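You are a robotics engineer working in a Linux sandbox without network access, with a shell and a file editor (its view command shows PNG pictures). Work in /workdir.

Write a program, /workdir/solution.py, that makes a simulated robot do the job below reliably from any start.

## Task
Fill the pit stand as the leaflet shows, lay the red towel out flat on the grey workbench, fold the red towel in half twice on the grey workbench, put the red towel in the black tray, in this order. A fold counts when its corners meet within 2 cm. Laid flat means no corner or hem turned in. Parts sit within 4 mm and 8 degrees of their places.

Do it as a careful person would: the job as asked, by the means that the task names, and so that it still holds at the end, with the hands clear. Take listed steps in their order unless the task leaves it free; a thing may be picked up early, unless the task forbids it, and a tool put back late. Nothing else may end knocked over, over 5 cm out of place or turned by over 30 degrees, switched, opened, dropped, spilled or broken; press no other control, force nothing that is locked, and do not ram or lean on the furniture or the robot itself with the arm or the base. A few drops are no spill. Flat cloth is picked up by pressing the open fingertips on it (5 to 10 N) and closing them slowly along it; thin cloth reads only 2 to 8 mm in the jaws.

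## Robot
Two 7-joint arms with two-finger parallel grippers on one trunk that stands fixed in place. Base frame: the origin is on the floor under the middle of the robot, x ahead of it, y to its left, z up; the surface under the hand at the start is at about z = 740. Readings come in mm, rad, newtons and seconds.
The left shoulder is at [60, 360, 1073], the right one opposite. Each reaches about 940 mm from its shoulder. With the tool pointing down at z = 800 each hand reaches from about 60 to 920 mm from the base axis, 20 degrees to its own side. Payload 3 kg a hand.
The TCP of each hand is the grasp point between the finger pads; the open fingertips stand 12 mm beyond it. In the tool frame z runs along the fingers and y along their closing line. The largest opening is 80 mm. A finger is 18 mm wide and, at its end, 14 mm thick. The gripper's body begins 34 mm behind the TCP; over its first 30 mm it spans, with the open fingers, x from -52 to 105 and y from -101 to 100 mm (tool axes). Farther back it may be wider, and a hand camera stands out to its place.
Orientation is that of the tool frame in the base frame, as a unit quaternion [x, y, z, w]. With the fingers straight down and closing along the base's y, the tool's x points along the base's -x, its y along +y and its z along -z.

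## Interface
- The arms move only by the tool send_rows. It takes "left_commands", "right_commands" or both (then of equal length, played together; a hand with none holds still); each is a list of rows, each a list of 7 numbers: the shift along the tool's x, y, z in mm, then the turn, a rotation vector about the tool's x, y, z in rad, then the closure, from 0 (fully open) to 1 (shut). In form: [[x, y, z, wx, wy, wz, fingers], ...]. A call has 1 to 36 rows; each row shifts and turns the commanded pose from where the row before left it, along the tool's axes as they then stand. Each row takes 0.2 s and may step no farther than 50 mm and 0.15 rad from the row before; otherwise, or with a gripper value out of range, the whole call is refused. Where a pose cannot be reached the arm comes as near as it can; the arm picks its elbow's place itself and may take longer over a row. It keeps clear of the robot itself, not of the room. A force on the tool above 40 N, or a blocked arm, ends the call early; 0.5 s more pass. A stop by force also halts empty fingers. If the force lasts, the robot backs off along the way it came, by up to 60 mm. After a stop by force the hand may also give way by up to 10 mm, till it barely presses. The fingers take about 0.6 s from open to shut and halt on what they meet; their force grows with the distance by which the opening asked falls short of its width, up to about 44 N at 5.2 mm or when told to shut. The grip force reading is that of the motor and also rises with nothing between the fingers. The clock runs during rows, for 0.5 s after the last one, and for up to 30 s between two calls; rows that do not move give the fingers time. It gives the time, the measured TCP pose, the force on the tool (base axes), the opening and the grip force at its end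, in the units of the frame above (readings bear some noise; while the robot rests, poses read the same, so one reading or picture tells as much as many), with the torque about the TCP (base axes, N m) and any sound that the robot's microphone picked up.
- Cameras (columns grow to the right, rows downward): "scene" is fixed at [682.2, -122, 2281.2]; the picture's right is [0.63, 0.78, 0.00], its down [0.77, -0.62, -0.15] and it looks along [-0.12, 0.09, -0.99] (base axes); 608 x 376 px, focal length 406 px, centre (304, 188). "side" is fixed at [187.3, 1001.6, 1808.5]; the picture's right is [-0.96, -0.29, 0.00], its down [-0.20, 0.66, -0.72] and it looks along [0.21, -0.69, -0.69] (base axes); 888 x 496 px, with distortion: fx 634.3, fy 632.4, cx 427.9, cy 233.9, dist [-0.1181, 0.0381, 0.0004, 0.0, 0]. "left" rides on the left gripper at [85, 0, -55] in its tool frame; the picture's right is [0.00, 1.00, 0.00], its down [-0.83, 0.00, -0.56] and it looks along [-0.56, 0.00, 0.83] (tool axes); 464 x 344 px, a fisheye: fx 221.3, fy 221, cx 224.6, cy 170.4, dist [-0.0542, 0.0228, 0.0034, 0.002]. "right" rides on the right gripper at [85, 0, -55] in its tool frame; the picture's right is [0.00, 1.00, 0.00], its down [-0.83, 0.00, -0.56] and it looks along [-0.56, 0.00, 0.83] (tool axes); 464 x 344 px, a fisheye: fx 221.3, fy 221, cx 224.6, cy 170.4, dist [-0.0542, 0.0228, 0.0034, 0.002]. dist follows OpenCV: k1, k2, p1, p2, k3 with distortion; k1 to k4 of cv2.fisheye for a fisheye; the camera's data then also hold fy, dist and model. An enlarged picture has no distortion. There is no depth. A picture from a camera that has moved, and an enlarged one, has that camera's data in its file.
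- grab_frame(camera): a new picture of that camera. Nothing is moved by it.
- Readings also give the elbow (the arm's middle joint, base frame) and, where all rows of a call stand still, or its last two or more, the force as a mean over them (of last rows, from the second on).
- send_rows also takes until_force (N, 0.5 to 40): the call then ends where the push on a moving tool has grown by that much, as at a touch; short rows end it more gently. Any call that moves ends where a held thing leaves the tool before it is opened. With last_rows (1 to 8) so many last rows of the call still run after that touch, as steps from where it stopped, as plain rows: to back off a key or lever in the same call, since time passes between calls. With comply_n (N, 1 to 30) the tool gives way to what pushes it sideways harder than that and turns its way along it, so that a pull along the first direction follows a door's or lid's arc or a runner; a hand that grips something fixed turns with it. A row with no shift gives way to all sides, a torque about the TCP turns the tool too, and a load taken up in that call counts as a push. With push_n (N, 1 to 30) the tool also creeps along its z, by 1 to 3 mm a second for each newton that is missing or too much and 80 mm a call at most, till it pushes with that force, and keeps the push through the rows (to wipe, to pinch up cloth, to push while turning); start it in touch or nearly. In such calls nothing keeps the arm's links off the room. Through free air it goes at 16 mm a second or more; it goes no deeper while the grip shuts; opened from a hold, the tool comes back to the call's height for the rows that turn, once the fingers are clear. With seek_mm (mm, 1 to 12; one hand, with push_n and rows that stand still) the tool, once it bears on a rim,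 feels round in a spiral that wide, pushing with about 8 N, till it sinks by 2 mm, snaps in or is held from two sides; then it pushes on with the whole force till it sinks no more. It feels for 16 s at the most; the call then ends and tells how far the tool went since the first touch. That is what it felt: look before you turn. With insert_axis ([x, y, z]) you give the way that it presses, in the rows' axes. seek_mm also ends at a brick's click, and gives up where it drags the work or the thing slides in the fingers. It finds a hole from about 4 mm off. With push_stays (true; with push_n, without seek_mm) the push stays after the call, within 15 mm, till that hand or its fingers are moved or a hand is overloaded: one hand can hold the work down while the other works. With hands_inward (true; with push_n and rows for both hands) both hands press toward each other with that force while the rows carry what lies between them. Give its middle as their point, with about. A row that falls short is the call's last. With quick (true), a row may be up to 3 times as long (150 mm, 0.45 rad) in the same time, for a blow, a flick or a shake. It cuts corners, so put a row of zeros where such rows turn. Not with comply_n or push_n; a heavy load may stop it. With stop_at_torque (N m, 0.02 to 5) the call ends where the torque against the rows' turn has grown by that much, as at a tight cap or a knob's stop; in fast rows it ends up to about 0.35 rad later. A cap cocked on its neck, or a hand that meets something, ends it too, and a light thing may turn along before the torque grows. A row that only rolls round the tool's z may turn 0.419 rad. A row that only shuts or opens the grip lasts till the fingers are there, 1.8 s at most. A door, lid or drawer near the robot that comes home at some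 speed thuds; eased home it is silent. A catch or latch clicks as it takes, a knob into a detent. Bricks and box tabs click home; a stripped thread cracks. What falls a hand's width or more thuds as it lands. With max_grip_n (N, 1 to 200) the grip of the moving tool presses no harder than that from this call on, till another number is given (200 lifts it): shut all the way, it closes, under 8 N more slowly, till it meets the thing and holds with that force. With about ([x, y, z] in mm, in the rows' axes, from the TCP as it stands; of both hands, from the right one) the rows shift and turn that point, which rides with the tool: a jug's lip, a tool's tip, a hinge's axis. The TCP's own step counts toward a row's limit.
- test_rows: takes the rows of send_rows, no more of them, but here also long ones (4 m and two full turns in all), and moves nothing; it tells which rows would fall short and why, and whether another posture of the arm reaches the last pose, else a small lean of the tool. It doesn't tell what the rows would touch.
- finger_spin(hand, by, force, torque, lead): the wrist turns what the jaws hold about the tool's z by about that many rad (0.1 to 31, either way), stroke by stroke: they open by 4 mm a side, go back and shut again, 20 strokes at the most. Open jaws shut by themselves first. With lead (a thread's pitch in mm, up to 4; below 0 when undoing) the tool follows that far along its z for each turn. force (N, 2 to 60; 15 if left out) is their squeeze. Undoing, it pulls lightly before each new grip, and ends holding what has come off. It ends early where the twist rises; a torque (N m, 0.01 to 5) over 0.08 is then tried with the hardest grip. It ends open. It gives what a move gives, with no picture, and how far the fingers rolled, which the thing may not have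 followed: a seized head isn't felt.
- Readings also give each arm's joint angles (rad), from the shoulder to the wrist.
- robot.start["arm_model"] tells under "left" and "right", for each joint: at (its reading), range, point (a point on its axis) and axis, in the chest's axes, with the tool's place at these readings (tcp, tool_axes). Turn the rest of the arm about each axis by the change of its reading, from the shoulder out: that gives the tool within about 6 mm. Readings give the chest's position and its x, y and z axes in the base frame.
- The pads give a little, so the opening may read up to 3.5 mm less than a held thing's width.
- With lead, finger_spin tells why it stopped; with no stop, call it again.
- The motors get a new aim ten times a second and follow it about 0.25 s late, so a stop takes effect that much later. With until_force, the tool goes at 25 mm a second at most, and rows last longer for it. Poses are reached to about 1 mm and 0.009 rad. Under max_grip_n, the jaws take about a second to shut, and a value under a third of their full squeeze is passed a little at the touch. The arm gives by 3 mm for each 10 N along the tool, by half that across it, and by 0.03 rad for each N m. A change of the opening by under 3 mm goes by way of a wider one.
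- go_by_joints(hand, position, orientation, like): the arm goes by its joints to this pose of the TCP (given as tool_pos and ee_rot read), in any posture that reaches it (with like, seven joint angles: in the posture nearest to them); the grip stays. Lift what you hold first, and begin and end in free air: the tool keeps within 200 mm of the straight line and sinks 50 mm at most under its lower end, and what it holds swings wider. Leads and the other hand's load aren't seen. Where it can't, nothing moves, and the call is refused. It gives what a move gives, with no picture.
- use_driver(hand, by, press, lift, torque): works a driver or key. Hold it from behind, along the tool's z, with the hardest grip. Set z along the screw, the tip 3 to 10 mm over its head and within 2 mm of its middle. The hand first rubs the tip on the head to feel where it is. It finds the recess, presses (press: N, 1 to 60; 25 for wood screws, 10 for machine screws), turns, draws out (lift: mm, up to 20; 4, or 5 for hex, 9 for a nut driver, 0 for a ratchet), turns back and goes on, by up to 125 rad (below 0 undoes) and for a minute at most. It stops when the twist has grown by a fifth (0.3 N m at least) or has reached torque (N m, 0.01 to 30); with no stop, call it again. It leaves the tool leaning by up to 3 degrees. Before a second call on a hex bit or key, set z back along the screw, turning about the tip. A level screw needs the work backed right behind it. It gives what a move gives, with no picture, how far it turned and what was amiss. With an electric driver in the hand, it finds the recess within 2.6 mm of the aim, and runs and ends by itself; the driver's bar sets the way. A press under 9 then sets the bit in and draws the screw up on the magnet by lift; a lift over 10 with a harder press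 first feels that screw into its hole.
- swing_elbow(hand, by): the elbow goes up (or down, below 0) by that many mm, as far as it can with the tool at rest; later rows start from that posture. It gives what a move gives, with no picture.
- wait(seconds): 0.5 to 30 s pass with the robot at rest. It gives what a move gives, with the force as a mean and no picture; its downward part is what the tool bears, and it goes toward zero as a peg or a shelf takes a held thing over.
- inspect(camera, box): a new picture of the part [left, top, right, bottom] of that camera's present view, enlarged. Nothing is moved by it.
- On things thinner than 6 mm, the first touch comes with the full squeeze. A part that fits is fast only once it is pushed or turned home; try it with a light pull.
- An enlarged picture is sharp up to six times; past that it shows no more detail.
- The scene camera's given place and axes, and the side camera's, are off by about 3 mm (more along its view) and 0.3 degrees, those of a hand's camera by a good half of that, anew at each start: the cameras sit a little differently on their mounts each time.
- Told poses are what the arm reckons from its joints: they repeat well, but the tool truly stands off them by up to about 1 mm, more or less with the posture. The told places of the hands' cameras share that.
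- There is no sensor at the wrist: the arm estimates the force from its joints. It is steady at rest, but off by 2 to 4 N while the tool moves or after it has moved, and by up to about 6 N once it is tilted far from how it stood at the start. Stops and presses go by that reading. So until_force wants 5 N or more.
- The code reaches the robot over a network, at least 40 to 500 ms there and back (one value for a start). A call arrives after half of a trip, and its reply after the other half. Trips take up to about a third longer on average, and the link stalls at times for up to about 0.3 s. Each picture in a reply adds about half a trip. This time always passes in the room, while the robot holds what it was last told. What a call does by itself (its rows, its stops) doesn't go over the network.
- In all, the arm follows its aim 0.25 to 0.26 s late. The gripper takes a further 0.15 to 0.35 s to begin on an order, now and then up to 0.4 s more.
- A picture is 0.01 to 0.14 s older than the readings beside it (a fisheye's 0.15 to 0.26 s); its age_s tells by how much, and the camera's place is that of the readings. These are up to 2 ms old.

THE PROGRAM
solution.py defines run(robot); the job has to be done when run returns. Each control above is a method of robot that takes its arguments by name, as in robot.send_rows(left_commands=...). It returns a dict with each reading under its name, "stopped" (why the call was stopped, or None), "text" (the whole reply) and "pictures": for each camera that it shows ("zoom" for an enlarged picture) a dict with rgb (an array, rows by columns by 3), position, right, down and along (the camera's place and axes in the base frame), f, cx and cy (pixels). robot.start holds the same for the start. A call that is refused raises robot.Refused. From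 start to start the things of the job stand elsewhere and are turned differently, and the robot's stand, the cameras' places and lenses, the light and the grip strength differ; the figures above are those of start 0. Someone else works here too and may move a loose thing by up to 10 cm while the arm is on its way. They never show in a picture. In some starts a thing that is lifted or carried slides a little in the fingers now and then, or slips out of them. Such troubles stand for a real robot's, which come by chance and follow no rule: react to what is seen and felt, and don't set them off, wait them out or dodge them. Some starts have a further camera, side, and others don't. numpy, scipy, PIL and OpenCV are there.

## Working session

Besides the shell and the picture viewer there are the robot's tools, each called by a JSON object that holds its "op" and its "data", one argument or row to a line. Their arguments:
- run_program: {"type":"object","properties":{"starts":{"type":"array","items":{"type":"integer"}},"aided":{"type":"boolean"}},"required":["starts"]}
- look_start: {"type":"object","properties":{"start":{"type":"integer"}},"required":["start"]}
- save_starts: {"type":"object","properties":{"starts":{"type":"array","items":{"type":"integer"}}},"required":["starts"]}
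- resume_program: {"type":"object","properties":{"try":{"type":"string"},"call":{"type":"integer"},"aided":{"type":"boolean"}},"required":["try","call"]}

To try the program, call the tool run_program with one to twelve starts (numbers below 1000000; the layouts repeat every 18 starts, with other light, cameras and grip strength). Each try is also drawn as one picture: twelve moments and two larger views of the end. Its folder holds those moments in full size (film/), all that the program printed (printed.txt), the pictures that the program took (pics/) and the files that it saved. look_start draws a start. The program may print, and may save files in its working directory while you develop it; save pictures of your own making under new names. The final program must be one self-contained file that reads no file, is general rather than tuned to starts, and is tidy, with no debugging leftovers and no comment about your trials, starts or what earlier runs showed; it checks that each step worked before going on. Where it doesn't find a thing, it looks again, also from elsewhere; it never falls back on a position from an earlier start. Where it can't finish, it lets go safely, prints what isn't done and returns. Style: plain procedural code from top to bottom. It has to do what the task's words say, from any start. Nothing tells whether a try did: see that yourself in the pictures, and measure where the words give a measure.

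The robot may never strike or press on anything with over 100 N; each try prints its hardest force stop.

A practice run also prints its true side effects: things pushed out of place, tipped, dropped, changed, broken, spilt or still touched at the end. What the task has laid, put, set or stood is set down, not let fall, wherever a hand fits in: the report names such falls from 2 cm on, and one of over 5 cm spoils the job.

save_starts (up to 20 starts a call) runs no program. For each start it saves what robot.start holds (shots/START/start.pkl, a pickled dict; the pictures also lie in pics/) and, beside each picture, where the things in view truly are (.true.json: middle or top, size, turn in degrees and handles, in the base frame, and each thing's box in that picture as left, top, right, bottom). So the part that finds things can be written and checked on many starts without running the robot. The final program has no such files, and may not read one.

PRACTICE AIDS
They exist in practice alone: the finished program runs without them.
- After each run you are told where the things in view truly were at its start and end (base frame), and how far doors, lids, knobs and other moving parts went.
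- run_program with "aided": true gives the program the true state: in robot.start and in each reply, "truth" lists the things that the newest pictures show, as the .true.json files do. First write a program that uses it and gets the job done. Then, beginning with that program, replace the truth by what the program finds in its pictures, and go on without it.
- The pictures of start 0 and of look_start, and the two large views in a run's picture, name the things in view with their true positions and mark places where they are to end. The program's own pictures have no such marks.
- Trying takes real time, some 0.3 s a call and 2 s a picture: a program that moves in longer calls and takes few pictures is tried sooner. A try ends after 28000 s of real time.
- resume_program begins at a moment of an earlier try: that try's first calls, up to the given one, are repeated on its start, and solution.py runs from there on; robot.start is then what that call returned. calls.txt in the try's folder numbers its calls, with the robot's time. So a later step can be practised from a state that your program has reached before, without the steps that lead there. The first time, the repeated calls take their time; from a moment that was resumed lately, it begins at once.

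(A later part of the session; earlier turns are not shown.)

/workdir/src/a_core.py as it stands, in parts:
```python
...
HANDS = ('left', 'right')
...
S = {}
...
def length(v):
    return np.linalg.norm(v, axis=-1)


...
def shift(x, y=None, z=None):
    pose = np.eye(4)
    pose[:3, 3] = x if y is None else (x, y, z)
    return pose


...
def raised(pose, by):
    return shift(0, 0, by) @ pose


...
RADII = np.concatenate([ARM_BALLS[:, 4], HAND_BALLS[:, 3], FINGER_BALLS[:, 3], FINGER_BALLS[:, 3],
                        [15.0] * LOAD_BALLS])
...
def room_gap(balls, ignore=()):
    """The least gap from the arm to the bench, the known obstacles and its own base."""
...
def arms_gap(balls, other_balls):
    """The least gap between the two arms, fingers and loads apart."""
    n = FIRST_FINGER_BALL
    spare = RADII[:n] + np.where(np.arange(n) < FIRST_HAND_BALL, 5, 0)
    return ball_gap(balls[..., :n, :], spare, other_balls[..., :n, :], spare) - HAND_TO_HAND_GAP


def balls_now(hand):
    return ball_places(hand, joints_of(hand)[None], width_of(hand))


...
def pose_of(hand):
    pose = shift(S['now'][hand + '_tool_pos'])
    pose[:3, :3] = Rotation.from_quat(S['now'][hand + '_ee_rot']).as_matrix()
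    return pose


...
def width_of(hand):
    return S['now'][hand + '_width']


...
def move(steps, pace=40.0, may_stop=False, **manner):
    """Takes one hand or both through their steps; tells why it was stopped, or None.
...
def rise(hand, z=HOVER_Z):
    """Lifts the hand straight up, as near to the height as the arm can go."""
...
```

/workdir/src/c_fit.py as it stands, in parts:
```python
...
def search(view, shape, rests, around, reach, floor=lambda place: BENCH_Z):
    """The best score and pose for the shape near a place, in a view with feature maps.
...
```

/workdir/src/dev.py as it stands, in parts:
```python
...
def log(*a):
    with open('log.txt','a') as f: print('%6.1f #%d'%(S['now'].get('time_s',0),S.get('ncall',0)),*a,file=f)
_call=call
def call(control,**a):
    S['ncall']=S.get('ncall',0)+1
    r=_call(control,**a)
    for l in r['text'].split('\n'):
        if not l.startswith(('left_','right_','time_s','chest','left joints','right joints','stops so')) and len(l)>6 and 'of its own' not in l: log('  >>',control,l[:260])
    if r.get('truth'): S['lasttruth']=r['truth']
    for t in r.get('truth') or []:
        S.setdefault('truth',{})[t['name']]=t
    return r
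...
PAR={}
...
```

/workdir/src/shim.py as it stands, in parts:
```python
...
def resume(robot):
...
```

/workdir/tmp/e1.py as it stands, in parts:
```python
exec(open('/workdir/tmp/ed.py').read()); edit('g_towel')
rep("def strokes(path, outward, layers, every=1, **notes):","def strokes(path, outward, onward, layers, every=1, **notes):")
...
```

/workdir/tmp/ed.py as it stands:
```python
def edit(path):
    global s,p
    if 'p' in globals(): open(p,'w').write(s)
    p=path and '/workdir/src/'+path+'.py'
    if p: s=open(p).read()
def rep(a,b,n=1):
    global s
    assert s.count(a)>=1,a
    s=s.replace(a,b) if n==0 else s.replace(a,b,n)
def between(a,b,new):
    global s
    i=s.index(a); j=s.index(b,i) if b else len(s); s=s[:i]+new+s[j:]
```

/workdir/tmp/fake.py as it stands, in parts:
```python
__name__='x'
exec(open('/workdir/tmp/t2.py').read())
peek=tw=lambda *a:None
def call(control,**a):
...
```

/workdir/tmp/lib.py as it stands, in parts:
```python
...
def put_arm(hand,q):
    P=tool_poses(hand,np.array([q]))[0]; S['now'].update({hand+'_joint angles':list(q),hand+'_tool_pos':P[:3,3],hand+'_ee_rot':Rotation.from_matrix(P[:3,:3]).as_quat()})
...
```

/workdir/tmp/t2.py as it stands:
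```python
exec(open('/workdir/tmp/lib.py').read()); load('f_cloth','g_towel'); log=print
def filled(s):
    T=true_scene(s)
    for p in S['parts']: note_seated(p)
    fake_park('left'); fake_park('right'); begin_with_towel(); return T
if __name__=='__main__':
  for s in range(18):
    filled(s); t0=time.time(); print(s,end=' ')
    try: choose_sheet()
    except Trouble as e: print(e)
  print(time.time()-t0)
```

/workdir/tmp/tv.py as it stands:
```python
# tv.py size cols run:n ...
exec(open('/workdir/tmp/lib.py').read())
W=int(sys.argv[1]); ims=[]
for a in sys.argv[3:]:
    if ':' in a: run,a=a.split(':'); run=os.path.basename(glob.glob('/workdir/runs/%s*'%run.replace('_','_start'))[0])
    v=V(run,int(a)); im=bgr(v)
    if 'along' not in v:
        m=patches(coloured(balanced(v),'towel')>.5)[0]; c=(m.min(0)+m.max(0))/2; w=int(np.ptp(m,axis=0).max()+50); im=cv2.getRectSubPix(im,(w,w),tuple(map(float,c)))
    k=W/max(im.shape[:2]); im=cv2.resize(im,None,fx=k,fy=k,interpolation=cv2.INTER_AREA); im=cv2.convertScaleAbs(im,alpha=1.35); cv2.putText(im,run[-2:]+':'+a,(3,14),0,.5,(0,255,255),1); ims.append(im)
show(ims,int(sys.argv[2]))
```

```bash
cd /workdir && grep -n "def arc" -A8 tmp/g_old.py; grep -n "def fold" -A32 tmp/g_old.py | cut -c1-150; python3 tmp/tv.py 330 4 025_38:36 37 025_41:79 80 025_63:31 46 78 025_40:83 
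```

```text
85:def arc(begin, end):
86-    """The way of a hem that is folded over."""
87-    part = np.linspace(0, 1, 13)[:, None]
88-    return (begin + (end - begin) * (1 - np.cos(np.pi * part)) / 2
89-            + 0.38 * length(end - begin) * np.sin(np.pi * part) * UP)
90-
91-
92-def folding_strokes(corners, layers):
93-    """The strokes with which the left hand takes the first corner onto the last, and the right the second onto the third."""
92:def folding_strokes(corners, layers):
93-    """The strokes with which the left hand takes the first corner onto the last, and the right the second onto the third."""
94-    options = {}
95-    for hand, (corner, goal, beside, across) in (('left', corners[[0, 3, 1, 2]]), ('right', corners[[1, 2, 0, 3]])):
96-        onward = unit(goal - corner)
97-        path = arc(corner + INSET * (onward + unit(beside - corner)),
98-                   goal - GATHERED * onward + INSET * unit(across - goal) + 2 * LAYER * layers * UP)
99-        options[hand] = strokes(path, -onward, layers, 6, onward=onward, corner=corner, to_goal=goal - corner)
100-    return options
101-
102-
103-def best_fold(corners, orders, layers, ignore=()):
104-    """The best plan for folding a piece with these corners, taken in one of the orders; None if there is none."""
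105-    plans = [plan_strokes(folding_strokes(corners[list(order)], layers), ignore) for order in orders]
106-    return min(filter(None, plans), key=lambda plan: plan['cost'], default=None)
107-
108-
109-def choose_sheet():
110-    """Where the towel is to be laid flat, and how far to the right the tray has to go for that."""
111-    middle = place_of(S['poses']['bench'])
112-    sheets = [shift(at_height(middle + (x, y, 0), CLOTH_Z)) @ turn(UP, angle)
113-              for x in range(-310, -130, 15) for y in range(-260, 0, 10) for angle in range(-30, 21, 10)]
114-    corners = rectangle(np.eye(4), TOWEL_SIZE)
115-    edge = np.linspace(corners, np.roll(corners, 1, 0), 12).reshape(-1, 3)
116-    edges = np.array([carry(sheet, edge) for sheet in sheets])
117-    room = free_room(edges, ['tray'])
118-    asides = np.arange(0, bench_margin(place_of(S['poses']['tray']) * (0, 1, 0) + middle * (1, 0, 0)) - 125, 10)
119-    tray_room = np.array([level_distance('tray', edges + (0, aside, 0)).min(1) for aside in asides])
120-    enough = tray_room > np.where(asides, 30, 16)[:, None]
121-    aside = np.where(enough.any(0), asides[enough.argmax(0)], 999)
122-    balls = np.vstack([carry(pointing_down(0.9 * corner + 12 * UP, heading(corner * (0, -1, 0))), HAND_BALLS[:, :3])
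123-                       for corner in corners])
124-    balls = np.array([carry(sheet, balls) for sheet in sheets])
--
276:def fold(corners, orders, layers):
277-    """Folds the towel in half; on the way the hands look where the corners have to go."""
278-    plan = best_fold(corners, orders, layers)
279-    if not plan:
280-        raise Trouble('the hands cannot fold the towel where it lies')
281-    log('follow', [(h, plan[h]['lean'], plan[h]['onward']) for h in HANDS], plan['cost'])
282-    pinch(plan)
283-    peek('pinched')
284-    follow(plan, 1, 8)
285-    for hand in HANDS:
286-        offset = look_at_corner(hand, plan[hand]['corner'] + plan[hand]['to_goal'], 30)
287-        plan[hand]['course'] = shift(offset) @ plan[hand]['course']
288-    peek('mid')
289-    follow(plan, 8)
290-    peek('end')
291-    release(plan)
292-
293-
294-def put_in_tray(towel):
295-    """Draws the folded towel by its closed corner over a corner of the tray, with its open corners trailing."""
296-    apex = quadrangle(towel)[1]
297-    outward = unit(apex - place_of(towel['pose']))
298-    trays = [raised_to(S['poses']['tray'], BENCH_Z) @ turn(UP, 45 + 90 * quarter) for quarter in range(4)]
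299-    tray = max(trays, key=lambda pose: pose[:3, 0] @ outward)
300-    begin = apex - 22 * outward + 6 * UP
301-    path = [begin, begin + 25 * UP, *carry(tray, [(-175, 0, 55), (-110, 0, 62), (0, 0, 50), (70, 0, 38), (80, 0, 24)])]
302-    options = strokes(path, 2 * [outward] + 5 * [tray[:3, 0]], 3, 2, onward=tray[:3, 0], corner=apex)
303-    plan = min(filter(None, (plan_strokes({hand: options}) for hand in HANDS)), key=lambda plan: plan['cost'])
304-    hand, = hands_of(plan)
305-    log('follow', hand, plan[hand]['lean'], plan['cost'])
306-    travel(hand, plan[hand]['joints'][0]); move({hand:[60.,raised(plan[hand]['course'][0],25)]})
307-    move({hand:9*[60.]+[48.,36.,24.,12.]+4*[0.]},push_n=8); log('pinched',pose_of(hand)[2,3],width_of(hand)); peek('held',hand)
308-    for a,b in ((1,3),(3,4),(4,5),(5,7)):
```

View /workdir/tmp/a.png

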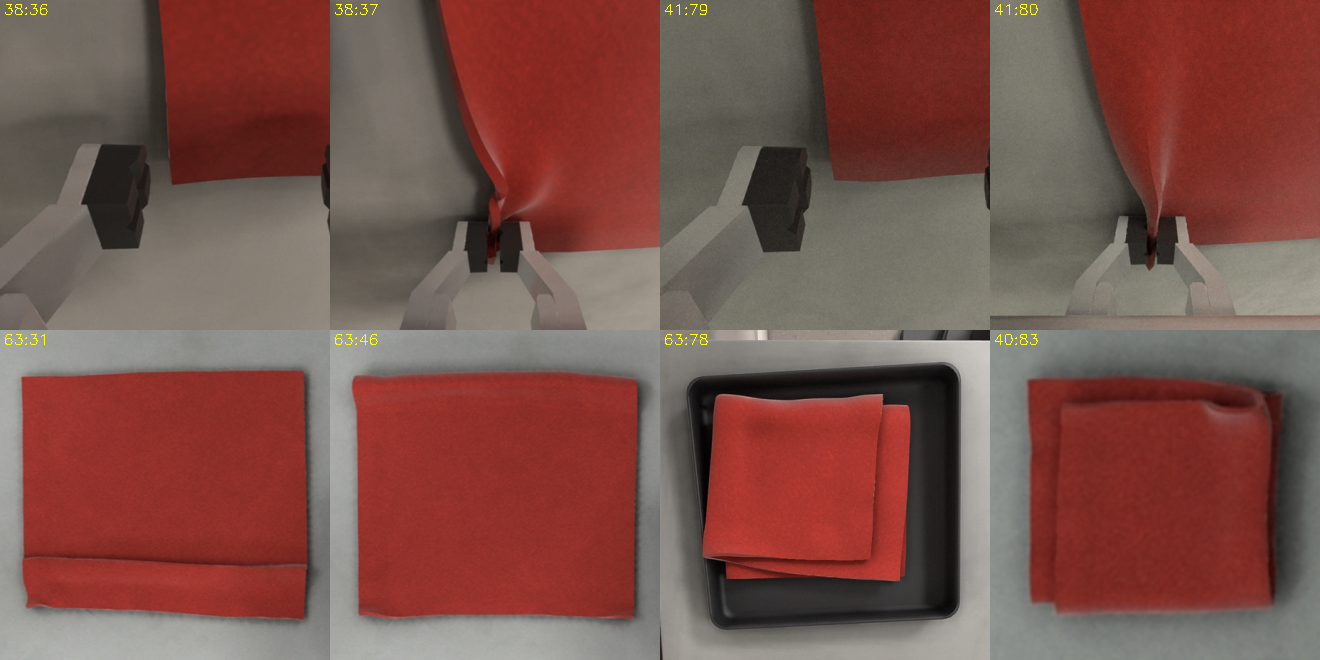

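```bash
cd /workdir
awk '$1>=364 && $1<=403' runs/025_start50/log.txt | grep -v TROUBLE | cut -c1-250 | head -20; sed -n '179,192p' runs/025_start50/calls.txt | tr '\n' ';'; grep -h "TROUBLE" runs/025_start4[01]/log.txt | cut -c1-100; grep -h ">>" runs/025_*/log.txt | cut -d'>' -f3 | sed -E 's/[0-9.]+/N/g' | cut -c1-150 | sort | uniq -c | sort -rn | head -20
```

```text
 366.5 #179 pinched widths 4.8 3.3
 381.7 #181 STEP
 385.5 #183   >> send_rows the right forearm leant on something, up to 60 N
 385.5 #183   >> send_rows stopped in row 3 (right hand): the arm was blocked (forearm on something outside); the commanded pose is now the measured one
 386.7 #184   >> send_rows the right forearm leant on something, up to 33 N
 386.7 #184   >> send_rows stopped in row 2 (right hand): the arm was blocked (forearm on something outside); the commanded pose is now the measured one
 388.7 #185   >> send_rows the right forearm leant on something, up to 48 N
 388.7 #185   >> send_rows hardest press of base, trunk or arm so far: 46 N
 388.7 #185   >> send_rows stopped in row 1 (right hand): the arm was blocked (forearm on something outside); the commanded pose is now the measured one
 390.7 #186   >> send_rows the right forearm leant on something, up to 23 N
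 390.7 #186   >> send_rows hardest press of base, trunk or arm so far: 46 N
 390.7 #186   >> send_rows stopped in row 1 (right hand): the arm was blocked (forearm on something outside); the commanded pose is now the measured one
 391.8 #187   >> send_rows hardest press of base, trunk or arm so far: 46 N
 391.8 #187 STEP
 393.7 #188   >> go_by_joints hardest press of base, trunk or arm so far: 46 N
 395.7 #189   >> go_by_joints hardest press of base, trunk or arm so far: 46 N
 397.6 #190   >> go_by_joints hardest press of base, trunk or arm so far: 46 N
 400.5 #191   >> go_by_joints hardest press of base, trunk or arm so far: 46 N
 402.7 #192   >> go_by_joints hardest press of base, trunk or arm so far: 46 N
 402.7 #198 view 38 scene
179 366.5 s send_rows;180 379.3 s send_rows;181 381.7 s send_rows;182 383.1 s send_rows;183 385.5 s send_rows;184 386.7 s send_rows;185 388.7 s send_rows;186 390.7 s send_rows;187 391.8 s send_rows;188 393.7 s go_by_joints;189 395.7 s go_by_joints;190 397.6 s go_by_joints;191 400.5 s go_by_joints;192 402.7 s go_by_joints; 733.7 #403 TROUBLE stopped in row 6 (right hand): the force on the tool passed its limit at 43 N (t
 766.3 #433 TROUBLE the towel is no longer where it was
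 790.1 #452 TROUBLE stopped in row 6 (right hand): the force on the tool passed its limit at 40 N (t
 923.1 #529 TROUBLE stopped in row 21 (right hand): the force on the tool passed its limit at 58 N (
 977.1 #557 TROUBLE stopped in row 21 (right hand): the force on the tool passed its limit at 45 N (
1332.9 #750 TROUBLE the towel is no longer where it was
1387.4 #777 TROUBLE the fingers do not catch the towel
1453.9 #814 TROUBLE go_by_joints was refused: it found no way there; nothing moved
1707.2 #989 TROUBLE stopped in row 3 (right hand): the arm was blocked (forearm on something outside
2233.5 #1303 TROUBLE the fingers do not catch the towel
2296.3 #1338 TROUBLE the fingers do not catch the towel
2354.4 #1373 TROUBLE the fingers do not catch the towel
     97  send_rows hardest press of base, trunk or arm so far: N N
     92  go_by_joints hardest press of base, trunk or arm so far: N N
     21  send_rows stopped in row N (left hand): the force on the tool changed by as much as was asked; the commanded pose now lies on the row's line, as far 
     15  send_rows stopped in row N (right hand): the force on the tool changed by as much as was asked; the commanded pose now lies on the row's line, as far
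      8  send_rows the right forearm leant on something, up to N N
      8  send_rows stopped in row N (right hand): the arm was blocked (forearm on something outside); the commanded pose is now the measured one
      6  send_rows stopped in row N (right hand): the force on the tool passed its limit at N N (the readings are from after the stop); the commanded pose is 
      4  send_rows stopped in row N (left hand): it sank and bears again, or is held from two sides; the commanded pose is now the measured one
      2  send_rows the left tool went since the first touch: [-N, N, N]
      2  send_rows the left tool went since the first touch: [-N, N, -N]
      2  send_rows left hand out of reach, approached as far as the arm can: row N (row N: the arm would meet the other arm; short by N mm and N rad)
      1  send_rows stopped in row N (right hand): the held thing left the tool; the commanded pose is now the measured one
      1  send_rows stopped in row N (left hand): the held thing left the tool; the commanded pose is now the measured one
      1  send_rows stopped in row N (left hand): the force on the tool passed its limit at N N (the readings are from after the stop); the commanded pose is n
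```

```bash
cd /workdir && python3 - <<'E'
import re,glob
for r in sorted(glob.glob('runs/025*')):
    T={int(l.split()[0]):float(l.split()[1]) for l in open(r+'/calls.txt') if l[0].isdigit()}
    out=[]
    for l in open(r+'/log.txt'):
        m=re.search(r'#(\d+) pinched widths',l)
        if m: n=int(m[1]); out.append('/'.join('%.0f'%(T[n+k]-T[n+k-1]) for k in range(-2,5)))
    print(r[-2:],*out[:9])
E
grep -h -B3 "would meet\|left the tool" runs/025_*/log.txt | grep -v view | cut -c1-190; ls runs/025_start50/film | head -20
```

```text
38 4/2/5/2/2/1/1
39 5/3/5/4/2/1/1
40 4/2/5/3/2/1/1 4/2/5/3/2/1/2 4/3/5/13/2/1/1 5/2/5/2/2/1/1 5/2/5/9/2/1/1 4/2/5/3/2/1/1 3/2/5/5/2/1/1 4/2/5/8/2/2/1 4/2/5/13/2/2/1
41 4/3/5/7/3/1/1 3/2/5/3/2/1/1 3/2/5/4/2/1/1 5/2/5/2/2/1/1 4/2/5/3/2/1/1 4/2/5/3/3/1/2 5/2/5/4/2/2/1 4/2/5/3/2/2/1 4/2/5/13/2/2/1
50 4/2/5/4/3/1/2 5/2/5/3/2/2/2 4/2/5/13/2/1/2 4/2/5/2/2/2/1 5/2/5/16/2/2/2 3/2/5/3/2/2/2 5/2/5/8/2/2/1 6/2/5/2/2/1/1 4/1/5/4/3/2/1
63 4/2/5/2/2/1/1 4/2/5/6/2/1/1 4/2/6/3/2/1/1 3/2/5/7/2/1/1 5/2/5/3/2/1/1
1385.5 #776 pinched [('left', (-90, 8), np.float64(783.5), 0.0)]
1387.4 #777 TROUBLE the fingers do not catch the towel
1388.7 #778   >> send_rows stopped in row 2 (left hand): the force on the tool passed its limit at 45 N (the readings are from after the stop); the commanded pose is now the measured one
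1392.7 #780   >> send_rows left hand out of reach, approached as far as the arm can: row 5 (row 5: the arm would meet the other arm; short by 19.0 mm and 0.0 rad)
--
 459.9 #279 corner right [-6  1  0] misfit 0.005
 465.8 #280 pinched [('left', (90, 22), np.float64(764.8), 4.2), ('right', (-90, 22), np.float64(769.4), 3.4)]
 471.1 #282   >> send_rows stopped in row 7 (right hand): the held thing left the tool; the commanded pose is now the measured one
--
  81.8 #38 plan [(np.float64(5.5), 'left', 'left', 225, 0, None), (np.float64(8.6), 'right', 'right', 225, 12, None)]
  92.8 #43 find yellow tube for hole 2 left 0.88 (array([664.2, 214.5, 779.2]), array([0., 0., 1.]))
 101.5 #47   >> send_rows stopped in row 6 (left hand): the held thing left the tool; the commanded pose is now the measured one
 101.5 #47 TROUBLE stopped in row 6 (left hand): the held thing left the tool; the commanded pose is now the measured one
--
 522.2 #325 TOWEL end 0.47 top 772.0 [[344, 36, 746], [346, 0, 759], [641, 14, 756], [634, 56, 744]] [ 36.  43. 291. 293. 295. 298.]
 540.2 #327 STEP
 541.4 #328   >> send_rows left hand out of reach, approached as far as the arm can: row 3 (row 3: the arm would meet the other arm; short by 14.0 mm and 0.0 rad)
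00_0s.png
01_52s.png
02_86s.png
03_114s.png
04_159s.png
05_230s.png
06_290s.png
07_400s.png
08_504s.png
09_625s.png
10_866s.png
11_953s.png
```

```bash
cd /workdir && python3 - <<'E'
exec(open('/workdir/tmp/ed.py').read()); edit('dev')
rep("    r=_call(control,**a)\n","""    r=_call(control,**a)
    if control!='inspect':
        with open('joints.txt','a') as f: print(S['ncall'],r['time_s'],control[:4],*[x for h in HANDS for x in (np.round(r[h+'_joint angles'],2).tolist(),np.round(r[h+'_tool_pos']).astype(int).tolist(),r[h+'_width'],int(length(r[h+'_ft_force'])))],file=f)
    if r.get('time_s',0)>PAR.get('cap',1e9): raise TimeoutError
""")
rep("'stops so')","'stops so','hardest press')")
edit(None)
E
cat > src/x3.py <<'E'
def run(robot):
    resume(robot)
    call('wait',seconds=0.5)
    w={h:width_of(h) for h in HANDS}
    for wider in (6,13,20): move({h:[w[h]+wider] for h in HANDS})
    log(S['now']['text'])
    for on,up in ((0,6),(22,6),(0,68)): move({h:[shift(-on,0,up)@pose_of(h)] for h in HANDS},pace=15.)
    rise('left')
    for _ in range(4): move({'right':[raised(pose_of('right'),25)]},may_stop=True)
E
./mk a_core b_cam c_fit d_scene e_stand f_cloth g_towel dev shim x3
```

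```text
(no output)
```

{"op": "resume_program", "data": {
  "try": "025_start50",
  "call": 179
}}

```text
start 50: the program ran to its end; ended at 392 s after 17 calls; force stops 0; side effects: towel tray was pushed out of place; picture: runs/028_start50/film.png
truly, at the start (base frame, mm): pit stand middle [364.0, 344.0, 751.0], turned -94.0 degrees; red oil tube middle [275.0, 341.0, 779.0], turned 6.0 degrees; yellow oil tube middle [518.0, 111.0, 779.0], turned -44.0 degrees; green oil tube middle [676.0, 372.0, 779.0], turned -170.0 degrees; hard case battery middle [615.0, 252.0, 775.0], turned -147.0 degrees; hard case battery middle [646.0, 452.0, 769.0], turned 162.0 degrees; purple nut driver middle [496.0, 340.0, 754.0], turned -90.0 degrees; orange nut driver middle [496.0, 436.0, 754.0], turned -90.0 degrees; teal nut driver middle [496.0, 244.0, 754.0], turned -90.0 degrees; pink nut driver middle [496.0, 388.0, 754.0], turned -90.0 degrees; silver nut driver middle [496.0, 292.0, 754.0], turned -90.0 degrees; red towel middle [683.0, -316.0, 759.0], its own corners [[670.0, -287.0, 743.0], [573.0, -337.0, 743.0], [789.0, -418.0, 743.0], [758.0, -196.0, 745.0]], 34% lying open; grey workbench top [670.0, 90.0, 740.0], turned 90.0 degrees; towel tray top [397.0, -283.0, 744.0], turned -87.0 degrees; pit kit board middle [530.0, 340.0, 743.0], turned -90.0 degrees; black tray middle [397.0, -283.0, 755.0], turned -87.0 degrees
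truly, at the end (base frame, mm): pit stand middle [360.0, 344.0, 751.0], turned -95.0 degrees; red oil tube middle [275.0, 341.0, 779.0], turned 6.0 degrees; yellow oil tube middle [389.0, 378.0, 784.0], turned -50.0 degrees; green oil tube middle [676.0, 372.0, 779.0], turned -170.0 degrees; hard case battery middle [383.0, 296.0, 774.0], turned -94.0 degrees; hard case battery middle [646.0, 452.0, 769.0], turned 162.0 degrees; purple nut driver middle [496.0, 340.0, 754.0], turned -90.0 degrees; orange nut driver middle [496.0, 436.0, 754.0], turned -90.0 degrees; teal nut driver middle [496.0, 244.0, 754.0], turned -90.0 degrees; pink nut driver middle [496.0, 388.0, 754.0], turned -90.0 degrees; silver nut driver middle [496.0, 292.0, 754.0], turned -90.0 degrees; red towel middle [415.0, -29.0, 745.0], its own corners [[506.0, 154.0, 749.0], [586.0, -154.0, 746.0], [307.0, -202.0, 745.0], [267.0, 99.0, 746.0]], 89% lying open; grey workbench top [670.0, 90.0, 740.0], turned 90.0 degrees; towel tray top [399.0, -373.0, 744.0], turned -86.0 degrees; black tray middle [399.0, -373.0, 755.0], turned -86.0 degrees; pit kit board middle [530.0, 340.0, 743.0], turned -90.0 degrees
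```

```bash
cd /workdir; cat runs/028*/joints.txt | tr -d ','; cut -c1-200 runs/028*/log.txt | head -30
```

```text
1 371.1 wait [0.53 0.35 0.16 2.68 -0.45 0.12 -0.44] [338 81 765] 5.0 10 [0.96 0.29 -0.36 2.85 -0.14 0.11 -0.82] [339 -191 760] 3.3 2
2 374.0 send [0.52 0.34 0.16 2.68 -0.45 0.13 -0.45] [338 80 768] 10.6 1 [0.96 0.29 -0.36 2.85 -0.14 0.11 -0.83] [339 -191 760] 8.7 1
3 379.8 send [0.52 0.34 0.16 2.68 -0.45 0.13 -0.45] [338 80 768] 17.6 1 [0.96 0.29 -0.36 2.85 -0.14 0.11 -0.83] [339 -191 760] 16.7 2
4 381.0 send [0.52 0.34 0.16 2.68 -0.45 0.13 -0.45] [338 80 768] 24.6 1 [0.96 0.29 -0.36 2.85 -0.14 0.11 -0.83] [339 -191 760] 23.6 2
5 382.1 send [0.49 0.34 0.19 2.69 -0.43 0.14 -0.47] [337 82 768] 24.6 1 [0.98 0.26 -0.38 2.85 -0.15 0.12 -0.82] [339 -191 766] 23.6 3
6 383.3 send [0.53 0.29 0.2 2.74 -0.43 0.13 -0.43] [315 82 774] 24.6 1 [1.07 0.22 -0.44 2.91 -0.19 0.12 -0.75] [316 -192 772] 23.6 1
7 385.1 send [0.32 0.02 0.5 2.8 -0.02 0.32 -0.73] [314 83 841] 24.6 2 [1.12 -0.14 -0.6 2.94 -0.49 0.43 -0.58] [317 -192 841] 23.6 1
8 386.6 send [0.4 -0.35 0.46 2.76 0.24 0.71 -0.92] [315 83 950] 24.6 2 [1.13 -0.13 -0.6 2.94 -0.49 0.43 -0.58] [317 -192 840] 23.6 1
9 387.6 send [0.4 -0.35 0.46 2.76 0.24 0.72 -0.92] [315 83 950] 24.6 2 [1.1 -0.25 -0.58 2.94 -0.52 0.55 -0.58] [317 -192 865] 23.6 1
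10 388.6 send [0.4 -0.35 0.46 2.76 0.24 0.72 -0.92] [315 83 950] 24.6 2 [1.08 -0.36 -0.55 2.94 -0.52 0.66 -0.58] [317 -192 890] 23.6 1
11 390.7 send [0.4 -0.35 0.46 2.76 0.24 0.72 -0.92] [315 82 950] 24.6 1 [1.0 -0.42 -0.45 2.93 -0.46 0.73 -0.62] [317 -193 908] 23.6 2
12 391.9 send [0.4 -0.35 0.46 2.76 0.24 0.72 -0.92] [315 83 950] 24.6 1 [1.0 -0.46 -0.44 2.92 -0.45 0.78 -0.63] [316 -191 922] 23.6 2
 381.0 #4 time_s: 381.0
left_tool_pos: [337.6, 79.7, 767.9]
left_ee_rot: [0.708, 0.706, 0.002, 0.004]
left_ft_force: [-0.8, 0.6, -0.1]
left_mean force: [-0.86, 0.58, -0.09]
left_ft_torque: [-0.05, -0.15, 0.21]
left_width: 24.6
left_gripper_force: 0.1
left_joint angles: [0.525, 0.337, 0.164, 2.684, -0.449, 0.129, -0.447]
left_elbow: [209.9, 257.0, 1344.0]
right_tool_pos: [338.9, -191.2, 760.2]
right_ee_rot: [0.708, -0.703, 0.05, 0.051]
right_ft_force: [1.3, -0.7, 1.7]
right_mean force: [1.38, -0.65, 1.73]
right_ft_torque: [-0.03, 0.03, 0.01]
right_width: 23.6
right_gripper_force: 0.0
right_joint angles: [0.962, 0.29, -0.363, 2.847, -0.141, 0.106, -0.827]
right_elbow: [178.1, -241.9, 1354.1]
left joints allow a turn about the tool's z of: [3.665, -3.665]
right joints allow a turn about the tool's z of: [3.84, -3.491]
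chest position: [0.2, 0.0, 1072.9]
chest axes: [[1.0, 0.0, 0.0], [0.0, 1.0, 0.0], [0.0, 0.0, 1.0]]
 390.7 #11   >> send_rows the right forearm leant on something, up to 35 N
 390.7 #11   >> send_rows stopped in row 1 (right hand): the arm was blocked (forearm on something outside); the commanded pose is now the measured one
 391.9 #12   >> send_rows the right forearm leant on something, up to 43 N
 391.9 #12   >> send_rows stopped in row 1 (right hand): the arm was blocked (forearm on something outside); the commanded pose is now the measured one
```

```bash
cd /workdir && cat > tmp/t6.py <<'E'
__name__='x'
exec(open('/workdir/tmp/t2.py').read())
filled(14); put_arm('left',[0.4,-0.35,0.46,2.76,0.24,0.72,-0.92])
for q in ([0.96,0.29,-0.36,2.85,-0.14,0.11,-0.83],[1.12,-0.14,-0.6,2.94,-0.49,0.43,-0.58],[1.08,-0.36,-0.55,2.94,-0.52,0.66,-0.58],[1.0,-0.42,-0.45,2.93,-0.46,0.73,-0.62],[1.0,-0.46,-0.44,2.92,-0.45,0.78,-0.63]):
    put_arm('right',q); b=balls_now('right'); d=length(b[0,:7,None]-b[0,None,14:])-RADII[:7,None]-RADII[14:]
    print(room_gap(b),arms_gap(b,balls_now('left')),d.min(),np.unravel_index(d.argmin(),d.shape),b[0,[11,12,13,17]].round().tolist())
E
python3 tmp/t6.py; python3 - <<'E'
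import cv2,glob
f=sorted(glob.glob('/workdir/runs/028_start50/film/*'))[-1]; print(f,cv2.imread(f).shape, cv2.imread('/workdir/runs/028_start50/film.png').shape)
im=cv2.imread('/workdir/runs/028_start50/film.png'); h=im.shape[0]; cv2.imwrite('/workdir/tmp/a.png',im[int(h*.55):])
E
```

```text
[-9.44] [102.13] 123.7994328849999 (np.int64(6), np.int64(0)) [[213.0, -291.0, 1360.0], [240.0, -236.0, 1299.0], [256.0, -204.0, 1217.0], [218.0, -162.0, 965.0]]
[44.19] [91.49] 96.13286814735923 (np.int64(3), np.int64(4)) [[142.0, -411.0, 1391.0], [182.0, -344.0, 1354.0], [213.0, -291.0, 1289.0], [202.0, -192.0, 1051.0]]
[-15.22] [89.37] 95.93392598677411 (np.int64(5), np.int64(2)) [[108.0, -470.0, 1383.0], [150.0, -398.0, 1364.0], [187.0, -334.0, 1314.0], [199.0, -193.0, 1098.0]]
[-24.77] [81.31] 98.0305584623091 (np.int64(6), np.int64(0)) [[90.0, -480.0, 1381.0], [133.0, -406.0, 1368.0], [172.0, -340.0, 1324.0], [200.0, -187.0, 1117.0]]
[-34.15] [76.97] 100.13995271498294 (np.int64(6), np.int64(0)) [[84.0, -489.0, 1378.0], [126.0, -415.0, 1369.0], [166.0, -347.0, 1329.0], [200.0, -186.0, 1129.0]]
/workdir/runs/028_start50/film/11_392s.png (400, 640, 3) (1000, 1280, 3)
```

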